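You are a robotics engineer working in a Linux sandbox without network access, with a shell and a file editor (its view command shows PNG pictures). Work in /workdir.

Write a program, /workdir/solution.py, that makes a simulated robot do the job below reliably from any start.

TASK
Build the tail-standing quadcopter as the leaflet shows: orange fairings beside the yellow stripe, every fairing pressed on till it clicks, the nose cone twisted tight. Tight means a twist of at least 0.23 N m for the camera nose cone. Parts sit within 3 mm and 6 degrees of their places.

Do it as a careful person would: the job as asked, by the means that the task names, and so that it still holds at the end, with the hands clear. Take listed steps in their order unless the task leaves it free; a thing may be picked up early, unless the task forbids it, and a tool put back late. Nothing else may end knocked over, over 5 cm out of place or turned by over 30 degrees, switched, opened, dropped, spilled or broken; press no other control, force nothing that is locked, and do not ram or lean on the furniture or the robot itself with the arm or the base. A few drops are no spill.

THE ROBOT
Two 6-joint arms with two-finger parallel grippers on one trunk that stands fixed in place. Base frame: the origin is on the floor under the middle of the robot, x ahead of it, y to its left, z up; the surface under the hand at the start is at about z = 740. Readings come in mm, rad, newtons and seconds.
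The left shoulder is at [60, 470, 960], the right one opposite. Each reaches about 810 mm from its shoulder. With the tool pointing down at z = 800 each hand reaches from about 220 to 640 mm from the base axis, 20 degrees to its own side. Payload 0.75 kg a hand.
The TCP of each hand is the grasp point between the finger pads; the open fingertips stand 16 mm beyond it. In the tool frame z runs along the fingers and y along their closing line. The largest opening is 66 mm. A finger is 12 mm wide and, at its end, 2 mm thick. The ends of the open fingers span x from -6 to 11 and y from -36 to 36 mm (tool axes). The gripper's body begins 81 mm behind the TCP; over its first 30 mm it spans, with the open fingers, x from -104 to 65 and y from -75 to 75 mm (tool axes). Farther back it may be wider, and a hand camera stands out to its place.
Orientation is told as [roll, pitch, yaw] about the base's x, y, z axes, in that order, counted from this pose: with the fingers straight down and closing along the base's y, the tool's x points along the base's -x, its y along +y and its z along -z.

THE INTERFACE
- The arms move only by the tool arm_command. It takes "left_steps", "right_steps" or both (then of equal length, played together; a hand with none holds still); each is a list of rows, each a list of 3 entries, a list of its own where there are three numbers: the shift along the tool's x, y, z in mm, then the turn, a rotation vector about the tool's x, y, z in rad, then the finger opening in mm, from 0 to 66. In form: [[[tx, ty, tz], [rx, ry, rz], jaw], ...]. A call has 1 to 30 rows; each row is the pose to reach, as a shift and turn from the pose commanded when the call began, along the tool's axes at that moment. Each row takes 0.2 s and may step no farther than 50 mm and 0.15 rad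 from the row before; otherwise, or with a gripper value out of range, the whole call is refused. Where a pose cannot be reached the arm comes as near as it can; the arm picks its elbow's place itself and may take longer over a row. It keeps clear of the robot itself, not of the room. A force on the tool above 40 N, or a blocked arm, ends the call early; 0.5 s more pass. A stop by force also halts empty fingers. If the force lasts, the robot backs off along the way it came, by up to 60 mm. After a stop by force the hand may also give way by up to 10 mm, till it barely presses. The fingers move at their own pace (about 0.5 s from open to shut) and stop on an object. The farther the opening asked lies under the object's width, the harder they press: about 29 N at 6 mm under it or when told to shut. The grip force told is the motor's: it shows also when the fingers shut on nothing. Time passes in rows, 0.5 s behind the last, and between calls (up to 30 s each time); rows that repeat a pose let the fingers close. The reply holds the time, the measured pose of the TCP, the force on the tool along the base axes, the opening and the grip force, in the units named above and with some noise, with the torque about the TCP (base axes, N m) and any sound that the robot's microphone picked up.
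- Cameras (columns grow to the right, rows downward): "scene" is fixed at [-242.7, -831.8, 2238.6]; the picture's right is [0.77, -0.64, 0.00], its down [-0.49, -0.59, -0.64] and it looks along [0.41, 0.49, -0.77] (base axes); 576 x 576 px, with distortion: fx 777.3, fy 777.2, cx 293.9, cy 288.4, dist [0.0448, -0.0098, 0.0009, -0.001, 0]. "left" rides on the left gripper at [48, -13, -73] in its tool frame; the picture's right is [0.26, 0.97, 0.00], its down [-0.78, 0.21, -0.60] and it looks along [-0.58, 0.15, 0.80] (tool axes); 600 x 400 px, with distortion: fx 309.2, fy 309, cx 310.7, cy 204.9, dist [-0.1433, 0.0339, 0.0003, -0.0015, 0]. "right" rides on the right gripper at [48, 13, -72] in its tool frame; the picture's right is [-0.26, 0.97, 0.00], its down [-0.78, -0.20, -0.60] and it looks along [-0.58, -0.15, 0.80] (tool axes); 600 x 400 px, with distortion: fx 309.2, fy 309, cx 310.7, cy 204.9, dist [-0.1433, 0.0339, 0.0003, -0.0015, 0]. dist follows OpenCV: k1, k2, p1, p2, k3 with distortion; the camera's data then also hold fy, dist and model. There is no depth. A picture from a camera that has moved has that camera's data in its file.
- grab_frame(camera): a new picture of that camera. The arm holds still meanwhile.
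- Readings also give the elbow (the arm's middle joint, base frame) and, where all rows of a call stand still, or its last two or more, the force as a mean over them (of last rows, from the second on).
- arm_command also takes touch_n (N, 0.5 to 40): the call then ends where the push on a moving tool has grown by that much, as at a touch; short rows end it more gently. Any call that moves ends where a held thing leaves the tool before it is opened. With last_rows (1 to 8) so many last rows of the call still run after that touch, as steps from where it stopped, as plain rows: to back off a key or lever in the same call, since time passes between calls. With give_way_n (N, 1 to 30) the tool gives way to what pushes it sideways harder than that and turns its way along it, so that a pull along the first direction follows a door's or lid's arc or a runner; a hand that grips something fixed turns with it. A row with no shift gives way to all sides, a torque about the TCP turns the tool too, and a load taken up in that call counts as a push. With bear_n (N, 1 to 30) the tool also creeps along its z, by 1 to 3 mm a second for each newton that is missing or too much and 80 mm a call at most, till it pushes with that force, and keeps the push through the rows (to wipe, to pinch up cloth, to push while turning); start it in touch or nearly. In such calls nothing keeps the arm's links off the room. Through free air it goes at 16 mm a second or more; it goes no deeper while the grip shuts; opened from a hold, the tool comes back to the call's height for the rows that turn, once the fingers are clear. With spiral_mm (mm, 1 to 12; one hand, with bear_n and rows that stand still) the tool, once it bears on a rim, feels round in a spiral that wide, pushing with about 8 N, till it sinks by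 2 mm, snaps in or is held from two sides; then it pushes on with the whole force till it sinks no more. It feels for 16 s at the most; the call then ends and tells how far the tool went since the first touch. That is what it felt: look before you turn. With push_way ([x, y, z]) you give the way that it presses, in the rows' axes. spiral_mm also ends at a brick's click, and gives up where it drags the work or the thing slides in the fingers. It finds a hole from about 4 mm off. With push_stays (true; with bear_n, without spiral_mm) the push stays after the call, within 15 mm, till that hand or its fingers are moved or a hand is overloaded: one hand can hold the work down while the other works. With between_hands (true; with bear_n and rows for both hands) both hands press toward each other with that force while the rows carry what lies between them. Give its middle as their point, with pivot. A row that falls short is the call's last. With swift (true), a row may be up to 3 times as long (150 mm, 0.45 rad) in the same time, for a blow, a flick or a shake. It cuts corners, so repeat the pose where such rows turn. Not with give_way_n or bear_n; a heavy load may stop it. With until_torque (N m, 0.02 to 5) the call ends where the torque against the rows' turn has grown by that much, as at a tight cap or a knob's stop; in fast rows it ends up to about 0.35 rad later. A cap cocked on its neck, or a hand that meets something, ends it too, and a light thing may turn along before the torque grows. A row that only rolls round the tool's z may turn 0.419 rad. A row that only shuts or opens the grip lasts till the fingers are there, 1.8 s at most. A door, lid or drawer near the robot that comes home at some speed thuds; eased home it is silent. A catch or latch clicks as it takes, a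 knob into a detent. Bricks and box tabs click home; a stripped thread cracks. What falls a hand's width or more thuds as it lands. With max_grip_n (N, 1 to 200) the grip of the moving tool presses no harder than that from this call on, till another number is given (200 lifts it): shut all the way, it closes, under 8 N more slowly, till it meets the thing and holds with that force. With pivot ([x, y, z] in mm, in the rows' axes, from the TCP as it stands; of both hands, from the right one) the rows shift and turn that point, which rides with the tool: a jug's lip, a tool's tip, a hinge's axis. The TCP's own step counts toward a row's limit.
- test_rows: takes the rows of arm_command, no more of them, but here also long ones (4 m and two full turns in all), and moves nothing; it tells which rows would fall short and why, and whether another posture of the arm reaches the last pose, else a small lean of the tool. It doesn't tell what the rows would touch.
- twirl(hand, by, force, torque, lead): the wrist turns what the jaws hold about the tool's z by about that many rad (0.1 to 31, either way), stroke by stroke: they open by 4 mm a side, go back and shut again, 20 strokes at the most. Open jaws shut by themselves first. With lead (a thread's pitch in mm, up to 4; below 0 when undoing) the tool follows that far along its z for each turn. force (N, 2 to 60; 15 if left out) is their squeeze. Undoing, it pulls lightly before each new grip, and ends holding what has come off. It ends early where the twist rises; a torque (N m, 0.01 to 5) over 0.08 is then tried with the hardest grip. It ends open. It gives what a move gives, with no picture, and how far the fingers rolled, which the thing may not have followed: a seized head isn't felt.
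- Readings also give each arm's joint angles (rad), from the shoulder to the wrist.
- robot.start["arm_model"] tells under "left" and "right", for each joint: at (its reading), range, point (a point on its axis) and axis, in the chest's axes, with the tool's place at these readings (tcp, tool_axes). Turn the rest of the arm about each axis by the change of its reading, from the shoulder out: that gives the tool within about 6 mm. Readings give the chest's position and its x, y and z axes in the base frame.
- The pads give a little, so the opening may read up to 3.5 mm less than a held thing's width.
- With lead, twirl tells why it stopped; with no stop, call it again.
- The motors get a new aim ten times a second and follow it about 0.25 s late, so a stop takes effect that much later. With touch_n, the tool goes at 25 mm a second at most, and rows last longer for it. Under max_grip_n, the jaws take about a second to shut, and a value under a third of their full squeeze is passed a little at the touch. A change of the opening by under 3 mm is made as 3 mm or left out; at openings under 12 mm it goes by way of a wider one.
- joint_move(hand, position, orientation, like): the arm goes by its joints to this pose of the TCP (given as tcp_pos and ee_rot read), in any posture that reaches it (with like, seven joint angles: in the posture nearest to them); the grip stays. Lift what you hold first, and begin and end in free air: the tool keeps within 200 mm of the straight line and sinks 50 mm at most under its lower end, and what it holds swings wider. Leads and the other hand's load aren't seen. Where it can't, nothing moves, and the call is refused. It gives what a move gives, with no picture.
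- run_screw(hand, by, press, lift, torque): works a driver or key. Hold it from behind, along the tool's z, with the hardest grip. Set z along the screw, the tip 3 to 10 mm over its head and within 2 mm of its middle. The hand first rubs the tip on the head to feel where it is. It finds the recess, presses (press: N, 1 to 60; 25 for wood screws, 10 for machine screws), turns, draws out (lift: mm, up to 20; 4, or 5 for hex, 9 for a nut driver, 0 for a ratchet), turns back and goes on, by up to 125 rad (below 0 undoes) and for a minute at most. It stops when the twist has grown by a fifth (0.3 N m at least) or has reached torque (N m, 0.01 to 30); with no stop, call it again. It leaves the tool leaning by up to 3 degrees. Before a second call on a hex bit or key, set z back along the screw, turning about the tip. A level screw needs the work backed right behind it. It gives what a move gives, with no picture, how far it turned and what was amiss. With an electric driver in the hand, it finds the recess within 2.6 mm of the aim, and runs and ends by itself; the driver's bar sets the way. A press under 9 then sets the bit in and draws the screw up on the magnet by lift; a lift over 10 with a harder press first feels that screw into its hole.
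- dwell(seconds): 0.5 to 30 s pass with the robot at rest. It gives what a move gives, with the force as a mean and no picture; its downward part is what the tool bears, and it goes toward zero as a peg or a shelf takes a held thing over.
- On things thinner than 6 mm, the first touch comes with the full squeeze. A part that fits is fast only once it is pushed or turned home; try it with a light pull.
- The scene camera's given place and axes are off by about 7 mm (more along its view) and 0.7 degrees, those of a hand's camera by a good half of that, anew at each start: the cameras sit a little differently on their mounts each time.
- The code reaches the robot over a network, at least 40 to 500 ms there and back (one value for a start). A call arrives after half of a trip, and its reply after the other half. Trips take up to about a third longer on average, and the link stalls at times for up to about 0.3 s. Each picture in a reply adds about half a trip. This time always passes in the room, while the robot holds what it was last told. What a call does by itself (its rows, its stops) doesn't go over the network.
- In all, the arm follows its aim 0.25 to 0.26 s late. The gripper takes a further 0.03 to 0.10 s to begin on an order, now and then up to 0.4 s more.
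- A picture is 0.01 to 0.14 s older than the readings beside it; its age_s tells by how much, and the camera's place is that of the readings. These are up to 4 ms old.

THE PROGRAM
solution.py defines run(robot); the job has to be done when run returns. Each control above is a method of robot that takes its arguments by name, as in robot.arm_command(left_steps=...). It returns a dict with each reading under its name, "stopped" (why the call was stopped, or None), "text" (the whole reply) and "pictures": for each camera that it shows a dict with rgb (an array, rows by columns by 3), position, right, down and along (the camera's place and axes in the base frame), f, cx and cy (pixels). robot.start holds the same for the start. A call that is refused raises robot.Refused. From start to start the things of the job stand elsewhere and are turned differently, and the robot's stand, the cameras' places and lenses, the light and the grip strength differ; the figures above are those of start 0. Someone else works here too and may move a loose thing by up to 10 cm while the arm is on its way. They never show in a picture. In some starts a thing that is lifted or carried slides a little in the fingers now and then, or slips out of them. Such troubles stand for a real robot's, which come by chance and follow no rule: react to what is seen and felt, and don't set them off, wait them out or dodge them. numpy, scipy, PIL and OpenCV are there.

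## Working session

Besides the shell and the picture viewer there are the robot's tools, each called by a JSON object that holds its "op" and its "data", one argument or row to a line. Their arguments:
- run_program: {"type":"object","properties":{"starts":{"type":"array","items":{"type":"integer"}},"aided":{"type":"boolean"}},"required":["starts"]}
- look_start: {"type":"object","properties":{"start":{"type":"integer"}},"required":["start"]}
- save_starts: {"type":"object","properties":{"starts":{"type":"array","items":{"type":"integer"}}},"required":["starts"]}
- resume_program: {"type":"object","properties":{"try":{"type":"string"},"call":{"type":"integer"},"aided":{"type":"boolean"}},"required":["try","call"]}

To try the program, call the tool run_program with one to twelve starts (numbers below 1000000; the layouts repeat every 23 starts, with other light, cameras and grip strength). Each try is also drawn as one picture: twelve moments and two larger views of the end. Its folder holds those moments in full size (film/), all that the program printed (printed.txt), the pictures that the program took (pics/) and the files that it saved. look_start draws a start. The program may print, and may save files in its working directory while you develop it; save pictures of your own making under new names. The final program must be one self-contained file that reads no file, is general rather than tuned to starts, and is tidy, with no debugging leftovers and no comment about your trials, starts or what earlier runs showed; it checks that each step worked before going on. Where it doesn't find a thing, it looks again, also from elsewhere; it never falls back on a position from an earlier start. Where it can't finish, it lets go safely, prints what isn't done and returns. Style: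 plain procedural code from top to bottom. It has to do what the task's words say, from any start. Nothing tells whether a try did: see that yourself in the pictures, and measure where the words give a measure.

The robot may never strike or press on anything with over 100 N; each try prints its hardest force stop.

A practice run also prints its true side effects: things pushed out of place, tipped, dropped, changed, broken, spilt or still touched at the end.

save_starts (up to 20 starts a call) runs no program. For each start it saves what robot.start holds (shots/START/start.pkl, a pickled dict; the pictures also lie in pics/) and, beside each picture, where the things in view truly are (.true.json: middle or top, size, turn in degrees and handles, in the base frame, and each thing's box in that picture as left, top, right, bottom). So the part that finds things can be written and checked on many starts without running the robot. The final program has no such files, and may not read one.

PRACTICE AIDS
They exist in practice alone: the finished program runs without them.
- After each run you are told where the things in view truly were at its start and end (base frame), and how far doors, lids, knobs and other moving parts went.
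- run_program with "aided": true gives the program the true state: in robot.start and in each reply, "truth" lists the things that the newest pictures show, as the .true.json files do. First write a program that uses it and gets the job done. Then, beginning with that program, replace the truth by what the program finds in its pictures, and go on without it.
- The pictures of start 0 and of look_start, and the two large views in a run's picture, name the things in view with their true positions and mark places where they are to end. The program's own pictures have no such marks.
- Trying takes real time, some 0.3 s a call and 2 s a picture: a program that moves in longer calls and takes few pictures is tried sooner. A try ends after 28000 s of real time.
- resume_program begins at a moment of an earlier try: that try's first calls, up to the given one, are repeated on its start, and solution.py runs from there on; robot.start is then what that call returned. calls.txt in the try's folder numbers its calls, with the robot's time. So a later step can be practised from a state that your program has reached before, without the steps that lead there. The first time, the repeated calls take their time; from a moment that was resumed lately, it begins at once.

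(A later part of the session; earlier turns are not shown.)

```bash
cd /workdir && ls && wc -l src/*.py && cat mk.sh
```

```text
__pycache__
c1.py
calib.py
crop.py
dev.py
dv.py
fitdims.py
g1.py
g2.py
g3.py
g4.py
h1.py
jig.pkl
jig2.pkl
jl.py
k1.pkl
k1.py
k1.txt
k2.py
k3.py
k4.py
k5.pkl
k5.py
k6.py
m1.py
m2.py
masks0.pkl
mk.sh
mont.py
nt.sh
ov.py
p1.py
p1a.txt
p1b.txt
p2.py
p3.py
p4.py
pics
runs
s1.py
s2.py
s3.py
s4.py
s5.py
shots
sl.py
solution.py
src
src_025
start0
t1.py
t2.py
t3.py
t30.py
t31.py
t4.py
t5.py
t6.py
t7.py
t7b.py
tr.py
v
v1.py
v2.py
v3.py
v4.py
v5.py
w1.py
w2.py
   252 src/arm.py
    84 src/arm0.py
    96 src/calib.py
    65 src/dbg.py
    13 src/e1.py
    21 src/e10.py
    30 src/e11.py
    28 src/e12.py
    29 src/e13.py
    27 src/e14.py
    21 src/e15.py
    43 src/e16.py
    18 src/e17.py
    20 src/e18.py
    25 src/e19.py
    40 src/e2.py
    39 src/e20.py
     5 src/e21.py
     9 src/e22.py
     8 src/e23.py
    36 src/e3.py
     9 src/e4.py
    54 src/e8.py
    52 src/e9.py
   229 src/find.py
    15 src/full.py
    73 src/hand.py
     8 src/head.py
   129 src/parts.py
   340 src/plan.py
   466 src/task.py
   358 src/vision.py
   279 src/watch.py
    37 src/x_base.py
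    41 src/x_exp.py
    56 src/x_kin.py
  3055 total
#!/bin/bash
cd /workdir/src; cat head.py vision.py parts.py arm.py calib.py hand.py find.py plan.py watch.py task.py "$@" > ../solution.py; python3 -m py_compile ../solution.py
```

```bash
cd /workdir && cat src/head.py src/vision.py src/parts.py
```

```text
import itertools

import cv2
import numpy as np
from scipy.spatial import ConvexHull
from scipy.spatial.distance import cdist
from scipy.spatial.transform import Rotation

# ---------------------------------------------------------------- poses

def turn(vector):
    return cv2.Rodrigues(np.array(vector, float))[0]


def turn_of(R):
    return Rotation.from_matrix(R).as_rotvec()


def Rx(a):
    return turn([a, 0, 0])


def Ry(a):
    return turn([0, a, 0])


def Rz(a):
    return turn([0, 0, a])


def pose(p=(0, 0, 0), R=np.eye(3)):
    T = np.eye(4)
    T[:3, :3] = R
    T[:3, 3] = p
    return T


def inv(T):
    return pose(-T[:3, :3].T @ T[:3, 3], T[:3, :3].T)


def apply(T, points):
    return np.asarray(points, float) @ T[:3, :3].T + T[:3, 3]


def nudged(T, step):
    """T shifted by step[:3] and turned about its own origin by step[3:], both in base axes."""
    return pose(T[:3, 3] + step[:3], turn(step[3:]) @ T[:3, :3])


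def gap(T, start):
    """The step that nudges start into T."""
    return np.r_[T[:3, 3] - start[:3, 3], turn_of(T[:3, :3] @ start[:3, :3].T)]


def raised(T, height):
    return pose((0, 0, height)) @ T


def turned(T, angle, point=(0, 0, 0)):
    """T turned about the vertical through a point of its own."""
    place = apply(T, point)
    return pose(place, Rz(angle)) @ pose(-place) @ T


def bearing(vector):
    return np.arctan2(vector[1], vector[0])


def levelled(T):
    return pose(T[:3, 3], Rz(bearing(T[:3, 0])))


def unit(v):
    return v / np.maximum(np.linalg.norm(v, axis=-1, keepdims=True), 1e-12)


def wrap(angle, period=2 * np.pi):
    return (angle + period / 2) % period - period / 2


# ---------------------------------------------------------------- shapes

def new_shape():
    """Edge samples with their tangents, smooth outlines, and convex hulls that hide what lies behind."""
    return dict(points=np.zeros((0, 3)), tangents=np.zeros((0, 3)), lathes=[], lofts=[], hulls=[])


def add_lines(shape, corners, T=np.eye(4), closed=False, step=1.5):
    corners = apply(T, corners)
    ends = np.roll(corners, -1, 0) if closed else corners[1:]
    for a, b in zip(corners, ends):
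        n = max(1, int(np.linalg.norm(b - a) / step + 0.137))
        share = (np.arange(n) + 1.0) / (n + 1)
        shape['points'] = np.vstack([shape['points'], a + share[:, None] * (b - a)])
        shape['tangents'] = np.vstack([shape['tangents'], np.tile(unit(b - a), (n, 1))])


def add_arc(shape, radius, z, T=np.eye(4), start=0.0, end=2 * np.pi, step=1.5):
    n = max(8, int(radius * (end - start) / step + 0.137))
    a = start + (np.arange(n) + 0.5) / n * (end - start)
    shape['points'] = np.vstack([shape['points'], apply(T, np.c_[radius * np.cos(a), radius * np.sin(a), z + 0 * a])])
    shape['tangents'] = np.vstack([shape['tangents'], np.c_[-np.sin(a), np.cos(a), 0 * a] @ T[:3, :3].T])


def add_hull(shape, corners, T=np.eye(4)):
    corners = apply(T, corners)
    planes = ConvexHull(corners).equations
    planes = planes[np.unique(planes.round(3), axis=0, return_index=True)[1]]
    middle = corners.mean(0)
    shape['hulls'].append((planes, middle, np.linalg.norm(corners - middle, axis=1).max(), corners))


def add_box(shape, x, y, z, T=np.eye(4), step=1.5, foot=True):
    ring = [(x[0], y[0]), (x[1], y[0]), (x[1], y[1]), (x[0], y[1])]
    for level in z if foot else z[1:]:
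        add_lines(shape, [(a, b, level) for a, b in ring], T, True, step)
    for a, b in ring:
        add_lines(shape, [(a, b, z[0]), (a, b, z[1])], T, step=step)
    add_hull(shape, [(a, b, level) for a, b in ring for level in z], T)


def add_lathe(shape, profile, T=np.eye(4), step=1.5):
    """A convex body of revolution about z; profile lists (radius, z) from the bottom up."""
    profile = np.array(profile, float)
    rows = []
    for a, b in zip(profile, profile[1:]):
        n = max(1, int(np.linalg.norm(b - a) / step + 0.137))
        normal = unit(np.array([b[1] - a[1], a[0] - b[0]]))
        rows += [np.r_[a + (k + 0.5) / n * (b - a), normal] for k in range(n)]
    shape['lathes'].append((np.array(rows), T))
    coarse = profile[np.unique(np.linspace(0, len(profile) - 1, 6).round().astype(int))]
    a = np.arange(16) * np.pi / 8
    add_hull(shape, np.vstack([np.c_[r * np.cos(a), r * np.sin(a), z + 0 * a] for r, z in coarse]), T)


def add_loft(shape, first, second):
    """A convex body ruled between two closed curves with equally many points."""
    shape['lofts'].append((first, second))
    add_hull(shape, np.vstack([first[::4], second[::4]]))


def middle_of(shape):
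    return np.mean([hull[1] for hull in shape['hulls']], 0)


def edges_seen_from(shape, eye):
    """All edge samples of a shape, with the outlines of its smooth parts as they appear from eye."""
    points, tangents = [shape['points']], [shape['tangents']]
    for rows, T in shape['lathes']:
        local = apply(inv(T), eye)
        r, z, nr, nz = rows.T
        cosine = (nr * r + nz * (z - local[2])) / np.maximum(nr * np.hypot(*local[:2]), 1e-9)
        for side in (-1, 1):
            a = np.arctan2(local[1], local[0]) + side * np.arccos(np.clip(cosine, -1, 1))
            P = np.c_[r * np.cos(a), r * np.sin(a), z]
            tangent = unit(np.cross(np.c_[nr * np.cos(a), nr * np.sin(a), nz], P - local))
            points.append(apply(T, P))
            tangents.append(tangent @ T[:3, :3].T * (np.abs(cosine) < 1)[:, None])
    for first, second in shape['lofts']:
        normals = np.cross(np.roll(first, -1, 0) - first, second - first)
        front = ((first - eye) * normals).sum(1) > 0
        share = np.linspace(0.03, 0.97, 36)[:, None]
        for k in (np.argmax(front & ~np.roll(front, 1)), np.argmax(~front & np.roll(front, 1))):
            points.append(first[k] + share * (second[k] - first[k]))
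            tangents.append(np.tile(unit(second[k] - first[k]), (len(share), 1)))
    return np.vstack(points), np.vstack(tangents)


def hidden(points, eye, bodies, swell=-0.25):
    """Which of the points cannot be seen from eye for the bodies, each a (shape, pose)."""
    out = np.zeros(len(points), bool)
    for shape, T in bodies:
        back = inv(T)
        start = apply(back, eye)
        rays = apply(back, points) - start
        length = np.linalg.norm(rays, axis=1)
        for planes, middle, radius, _ in shape['hulls']:
            along = np.clip(rays @ (middle - start) / length ** 2, 0, 1)
            miss = np.linalg.norm(start + along[:, None] * rays - middle, axis=1)
            near = np.flatnonzero(~out & (miss < radius + max(swell, 0)))
            if len(near) == 0:
                continue
            slope = rays[near] @ planes[:, :3].T
            cross = (swell - planes[:, :3] @ start - planes[:, 3]) / np.where(np.abs(slope) < 1e-9, 1e-9, slope)
            enter = np.where(slope <= -1e-9, cross, 0).max(1)
            leave = np.where(slope > -1e-9, cross, 1).min(1)
            out[near[enter < np.minimum(leave, 1)]] = True
    return out


# ---------------------------------------------------------------- cameras

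def project(lens, X):
    """Pixels of points given in a camera's frame."""
    z = np.maximum(X[..., 2], 1.0)
    x, y = np.clip(X[..., 0] / z, -2, 2), np.clip(X[..., 1] / z, -2, 2)
    k1, k2, p1, p2, k3 = lens['dist']
    r2 = x * x + y * y
    radial = 1 + r2 * (k1 + r2 * (k2 + r2 * k3))
    u = x * radial + 2 * p1 * x * y + p2 * (r2 + 2 * x * x)
    v = y * radial + p1 * (r2 + 2 * y * y) + 2 * p2 * x * y
    return np.stack([lens['f'] * u + lens['cx'], lens['fy'] * v + lens['cy']], -1)


def rays_of(lens, pixels):
    K = np.array([[lens['f'], 0, lens['cx']], [0, lens['fy'], lens['cy']], [0, 0, 1]])
    xy = cv2.undistortPoints(np.asarray(pixels, float).reshape(-1, 1, 2), K, np.asarray(lens['dist'], float))[:, 0]
    return np.c_[xy, np.ones(len(xy))]


def make_view(picture):
    """A picture prepared for measuring, with the camera's pose as it is told."""
    axes = np.column_stack([picture['right'], picture['down'], picture['along']])
    told = pose(picture['position'], Rotation.from_matrix(axes).as_matrix())
    lens = dict(f=picture['f'], fy=picture.get('fy', picture['f']), cx=picture['cx'], cy=picture['cy'],
                dist=np.asarray(picture.get('dist', np.zeros(5)), float))
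    rgb = np.asarray(picture['rgb']).astype(np.float32)
    return dict(rgb=rgb, tone=cv2.GaussianBlur(rgb, (0, 0), 0.6), lens=lens, told=told, T=told.copy(),
                free=np.ones(rgb.shape[:2], bool))


def pixels_of(view, points):
    return project(view['lens'], apply(inv(view['T']), points))


def in_picture(view, pixels, margin=3):
    height, width = view['free'].shape
    u, v = pixels[..., 0], pixels[..., 1]
    inside = (u > margin) & (u < width - 1 - margin) & (v > margin) & (v < height - 1 - margin)
    return inside & view['free'][np.clip(v, 0, height - 1).round().astype(int), np.clip(u, 0, width - 1).round().astype(int)]


def sample(image, pixels):
    grid = pixels.astype(np.float32)
    return cv2.remap(image, grid[..., 0], grid[..., 1], cv2.INTER_LINEAR, borderMode=cv2.BORDER_REPLICATE)


def outlines(view, shape, T):
    """The polygons in the picture that a body's hulls cover."""
    polygons = []
    for _, middle, radius, corners in shape['hulls']:
        to_camera = inv(view['T']) @ T
        if len(corners) <= 24 and radius > 0.15 * np.linalg.norm(apply(to_camera, middle)):
            share = np.linspace(0, 0.5, 7)[:, None, None, None]
            corners = (corners * share + corners[:, None] * (1 - share)).reshape(-1, 3)
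        X = apply(to_camera, corners)
        X = X[X[:, 2] > 0.45 * np.hypot(X[:, 0], X[:, 1])]
        if len(X) > 2:
            polygons.append(cv2.convexHull(project(view['lens'], X).astype(np.float32))[:, 0])
    return polygons


def filled(polygons, size):
    mask = np.zeros(size, np.uint8)
    for polygon in polygons:
        cv2.fillConvexPoly(mask, np.round(16 * polygon).astype(np.int32), 1, shift=4)
    return mask


def cover(view, bodies):
    return filled([polygon for shape, T in bodies for polygon in outlines(view, shape, T)], view['free'].shape)


def visible_edges(view, shape, T, bodies):
    """Edge samples of one body that this view should show: indices, points, pixels and normals in the picture."""
    eye = view['T'][:3, 3]
    points, tangents = edges_seen_from(shape, apply(inv(T), eye))
    to_camera = inv(view['T']) @ T
    X = apply(to_camera, points)
    pixels = project(view['lens'], X)
    along = project(view['lens'], X + 0.1 * tangents @ to_camera[:3, :3].T) - pixels
    speed = np.linalg.norm(along, axis=1) * np.linalg.norm(X, axis=1) / (0.1 * view['lens']['f'])
    keep = np.flatnonzero((X[:, 2] > 15) & (speed > 0.2) & in_picture(view, pixels))
    keep = keep[~hidden(apply(T, points[keep]), eye, bodies)]
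    return keep, points[keep], pixels[keep], unit(along[keep, ::-1] * [1, -1])


def edge_strength(view, pixels, normals, reach):
    """Contrast across each edge sample, at half-pixel offsets along its normal."""
    offsets = np.arange(-2 * reach - 4, 2 * reach + 5) * 0.5
    line = pixels[:, None] + offsets[None, :, None] * normals[:, None]
    side = normals[:, None, ::-1] * [1, -1]
    tone = sum(sample(view['tone'], line + k * side) for k in (-1.2, 0, 1.2)) / 3
    change = np.linalg.norm(tone[:, 3:] - tone[:, :-3], axis=2) / np.sqrt(3)
    level = (tone[:, 3:] + tone[:, :-3]).mean(2) / 2
    return (offsets[3:] + offsets[:-3]) / 2, change, level


def find_edges(view, pixels, normals, reach):
    """Offset to the likeliest edge within reach pixels of each sample, and how much to trust it."""
    offsets, change, level = edge_strength(view, pixels, normals, int(np.ceil(reach)))
    middle = change[:, 1:-1]
    clear = np.clip((middle - 1.0) / (4 + 0.06 * level[:, 1:-1]), 0, None)
    peak = (middle >= change[:, :-2]) & (middle > change[:, 2:])
    worth = peak * clear / (1 + 0.5 * clear) * np.exp(-(offsets[1:-1] / reach) ** 2)
    k = worth.argmax(1)
    n = np.arange(len(k))
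    a, b, c = change[n, k], change[n, k + 1], change[n, k + 2]
    offset = offsets[k + 1] + 0.5 * np.clip(0.5 * (a - c) / np.minimum(a - 2 * b + c, -1e-6), -0.5, 0.5)
    return offset, np.minimum(clear[n, k], 1) ** 2 * (worth[n, k] > 0)


def pixel_slopes(view, points, normals):
    """How far each point moves along its normal in the picture per mm along the base axes."""
    base = pixels_of(view, points)
    return np.stack([((pixels_of(view, points + 0.01 * axis) - base) * normals).sum(1) / 0.01 for axis in np.eye(3)], 1)


def edge_maps(view, blur):
    """Edge contrast for eight directions of the normal, saturated so that faint edges count too."""
    if blur not in view:
        tone = cv2.GaussianBlur(view['rgb'], (0, 0), 1.0)
        gx, gy = (cv2.Sobel(tone, cv2.CV_32F, *d, scale=0.125) for d in ((1, 0), (0, 1)))
        xx, xy, yy = (gx * gx).mean(2), (gx * gy).mean(2), (gy * gy).mean(2)
        size = np.sqrt(xx + yy)
        clear = np.clip((size - 0.6) / (1.5 + 0.025 * tone.mean(2)), 0, 1) * view['free']
        angle = 0.5 * np.arctan2(2 * xy, xx - yy)
        maps = [(clear * np.cos(angle - k * np.pi / 8) ** 12).astype(np.float32) for k in range(8)]
        view[blur] = np.array([cv2.GaussianBlur(m, (0, 0), blur) - cv2.GaussianBlur(m, (0, 0), 3 * blur + 3) for m in maps])
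    return view[blur]


def edge_score(view, pixels, normals, blur):
    """Mean edge response for sets of samples; the last axis but one runs over the samples."""
    maps = edge_maps(view, blur)
    way = np.round(np.arctan2(normals[..., 1], normals[..., 0]) * 8 / np.pi).astype(int) % 8
    u = np.clip(pixels[..., 0] + 0.5, 0, maps.shape[2] - 1).astype(int)
    v = np.clip(pixels[..., 1] + 0.5, 0, maps.shape[1] - 1).astype(int)
    return (maps[way, v, u] * in_picture(view, pixels, 1)).mean(-1)


def edge_terms(view, shape, T, bodies, reach):
    """For one body in one view: offsets of the edges found, their weights, and their slopes by a nudge of the body."""
    _, points, pixels, normals = visible_edges(view, shape, T, bodies)
    if len(points) < 6:
        return np.zeros((0, 6)), np.zeros(0), np.zeros(0)
    offsets, weights = find_edges(view, pixels, normals, reach)
    points = apply(T, points)
    slopes = pixel_slopes(view, points, normals)
    return np.c_[slopes, np.cross(points - T[:3, 3], slopes)], offsets, weights


def match(views, shape, T, spread, others=(), reaches=(5, 4, 3, 2, 1.5), guess=None):
    """The pose that lays a body's edges on those of the pictures, what they tell of it, and the share that fits.

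    spread is the covariance of the nudge that may lead from the guess to the true pose."""
    guess = T if guess is None else guess
    belief = np.linalg.inv(spread)
    for reach in reaches:
        terms = [edge_terms(view, shape, T, [(shape, T)] + list(others), reach) for view in views]
        J, offsets, weights = (np.concatenate(part) for part in zip(*terms))
        step, misfit, known = np.zeros(6), offsets, np.zeros((6, 6))
        for k in range(5):
            width = max(0.6, reach / (1 + 0.7 * k))
            trust = weights / (1 + (misfit / width) ** 2) ** 2 / width ** 2
            known = J.T @ (J * trust[:, None])
            step = np.linalg.solve(known + belief, J.T @ (trust * offsets) - belief @ gap(T, guess))
            misfit = offsets - J @ step
        T = nudged(T, step)
    good = (weights * (np.abs(misfit) < 0.7)).sum()
    return dict(T=T, known=known, share=good / max(len(weights), 1), count=good)


def spread_of(shift, angle):
    return np.diag(np.r_[np.ones(3) * shift, np.ones(3) * angle] ** 2)


# ---------------------------------------------------------------- the parts, in mm

FUSELAGE_TOP, SHOULDER_RING, SLOT_FLOOR, BAY_FLOOR, RAIL_PLACE = 137.0, 131.0, 66.0, 81.0, 17.88
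RING_PLACE, RING_HEIGHT, FLANGE_TOP, MOTOR_FOOT = 72.1, 11.9, 5.37, -22.4
STAND_HEIGHT, STAND_SEATS = 38.0, (-81, -27, 27, 81)
DIAGONALS = np.pi / 4 + np.arange(4) * np.pi / 2


def fuselage_shape():
    """The origin is on the table under its axis and the stripe faces -x."""
    shape = new_shape()
    add_hull(shape, [(26 * np.cos(a), 26 * np.sin(a), z) for a in np.arange(8) * np.pi / 4 for z in (6, 66)])
    add_lathe(shape, [(27.9, 66.2), (27.9, SHOULDER_RING)])
    add_lathe(shape, [(24.63, SHOULDER_RING), (24.63, FUSELAGE_TOP)])
    neck, head = 2.85, 5.89
    mouth, flank = np.sqrt(24.63 ** 2 - neck ** 2), np.sqrt(27.9 ** 2 - neck ** 2)
    half_slot = [(mouth, neck), (22.43, neck), (22.43, head), (17.6, head)]
    for angle in DIAGONALS:
        T = pose(R=Rz(angle))
        add_lines(shape, [(x, y, FUSELAGE_TOP) for x, y in half_slot] + [(x, -y, FUSELAGE_TOP) for x, y in half_slot[::-1]], T, step=1.2)
        add_lines(shape, [(14.05, -14.05, FUSELAGE_TOP), (14.05, 14.05, FUSELAGE_TOP)], T)
        for side in (-1, 1):
            add_lines(shape, [(flank, neck * side, SHOULDER_RING), (flank, neck * side, SLOT_FLOOR + 1)], T)
        for radius, z in ((24.63, FUSELAGE_TOP), (27.9, SHOULDER_RING)):
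            add_arc(shape, radius, z, T, np.arcsin(neck / radius), np.pi / 2 - np.arcsin(neck / radius))
    add_lines(shape, [(-27.44, y, z) for y, z in ((-6.44, 71.1), (6.44, 71.1), (6.44, 126.6), (-6.44, 126.6))], closed=True)
    return shape


def jig_shape():
    """The fuselage with the plate and the posts around it."""
    shape = fuselage_shape()
    add_arc(shape, 106.95, 6.1, step=4)
    add_hull(shape, [(106 * np.cos(a), 106 * np.sin(a), z) for a in np.arange(20) * np.pi / 10 for z in (0, 6)])
    for angle in DIAGONALS:
        for side in (-1, 1):
            add_box(shape, (84.23, 95.67), sorted((13.04 * side, 18.52 * side)), (6.1, 65.5), pose(R=Rz(angle)), 2.5, foot=False)
        add_arc(shape, 1.48, 8.1, pose(Rz(angle - np.pi / 4) @ [91.85, 0, 0]))
    return shape


def wing_shape():
    """The origin is under the back of the rail and x runs toward the ring."""
    shape = new_shape()
    head, neck, height = 5.58, 2.63, 64.0
    half_rail = [(10.63, neck), (4.26, neck), (4.26, head), (0, head)]
    add_lines(shape, [(x, y, height) for x, y in half_rail] + [(x, -y, height) for x, y in half_rail[::-1]], step=1.2)
    for x, y in itertools.product((0, 4.26), (-head, head)):
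        add_lines(shape, [(x, y, 4), (x, y, height)])
    toe = [(x, y, 0) for x in (0.85, 3.4) for y in (-3.35, 3.35)]
    add_lines(shape, [(0, -head, 4), toe[0], toe[1], (0, head, 4)], step=1.2)
    add_hull(shape, toe + list(itertools.product((0, 4.26), (-head, head), (4, height))))
    add_hull(shape, list(itertools.product((4.26, 10.63), (-neck, neck), (0, height))))
    a = np.arange(128) * np.pi / 64
    up, across = np.cos(a), np.sin(a) * (1 - 0.06 * np.cos(a) + 0.46 * np.cos(a) ** 2)
    root = np.c_[10.63 + 0 * a, 6.41 * across, 32.2 * (1 + up)]
    tip = np.c_[53.82 + 0 * a, 6.0 * across, 17.3 * (1 + up)]
    add_loft(shape, root, tip)
    add_lines(shape, root[::2], closed=True, step=9)
    add_lines(shape, tip[::3], closed=True, step=9)
    T = pose((RING_PLACE, 0, 0))
    add_lathe(shape, [(17.48, 0), (17.48, RING_HEIGHT)], T)
    for radius, z in ((17.48, 0), (17.48, RING_HEIGHT), (11.77, RING_HEIGHT)):
        add_arc(shape, radius, z, T)
    return shape


def bullet_shape(radius, shoulder, height):
    shape = new_shape()
    a = np.linspace(0, np.pi / 2, 14)[:-1]
    add_lathe(shape, [(radius, 0)] + list(zip(radius * np.cos(a) ** 1.1, shoulder + (height - shoulder) * np.sin(a))) + [(0.01, height)])
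    add_arc(shape, radius, 0)
    return shape


def cone_shape():
    """The lens looks toward -x."""
    shape = bullet_shape(27.7, 30.7, 76.1)
    T = pose((-19.9, 0, 62.35), Ry(-1.19))
    add_arc(shape, 7.72, 0, T)
    add_arc(shape, 4.73, 0, T)
    add_lathe(shape, [(7.72, -4), (7.72, 0)], T)
    return shape


def battery_shape():
    shape = new_shape()
    add_box(shape, (-13.65, 13.65), (-13.65, 13.65), (0, 73.6))
    add_lines(shape, [(-13.65, -13.65, 6.2), (13.65, -13.65, 6.2), (13.65, 13.65, 6.2), (-13.65, 13.65, 6.2)], closed=True)
    return shape


def motor_shape():
    """The origin is in the plane on which the flange rests."""
    shape = new_shape()
    add_lathe(shape, [(14.2, 0), (14.2, 4.57), (13.4, FLANGE_TOP)])
    add_lathe(shape, [(6.98, FLANGE_TOP), (6.98, 17.0), (6.18, 17.8)])
    for radius, z in ((14.2, 0), (14.2, 4.57), (6.98, FLANGE_TOP), (6.98, 17.0)):
        add_arc(shape, radius, z)
    add_lathe(shape, [(11.0, MOTOR_FOOT), (11.0, 0)])
    add_lathe(shape, [(2.5, -31), (2.5, MOTOR_FOOT)])
    add_arc(shape, 11.0, MOTOR_FOOT)
    add_arc(shape, 11.0, -14.06)
    return shape


def stand_shape():
    shape = new_shape()
    add_box(shape, (-109.8, 109.8), (-23.9, 23.9), (33, STAND_HEIGHT), step=3)
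    for ends in ((-109.6, -102), (102, 109.6)):
        add_box(shape, ends, (-30, 30), (0, 33), step=3)
    return shape


def leaflet_shape():
    """The origin is under the middle of the sheet's lower edge, and the sheet leans back toward x."""
    shape = new_shape()
    sheet = [(0, -210, 1), (0, 210, 1), (139, 210, 264), (139, -210, 264)]
    add_lines(shape, sheet, closed=True, step=6)
    add_hull(shape, sheet + [(x + 4, y, z - 1) for x, y, z in sheet])
    add_hull(shape, [(x, y, z) for y in (-150, 150) for x, z in ((6, 0), (193, 0), (100, 175))])
    return shape


FUSELAGE, JIG, WING = fuselage_shape(), jig_shape(), wing_shape()
FAIRING, CONE, BATTERY, MOTOR = bullet_shape(17.55, 19.7, 42.0), cone_shape(), battery_shape(), motor_shape()
STAND, LEAFLET = stand_shape(), leaflet_shape()
```

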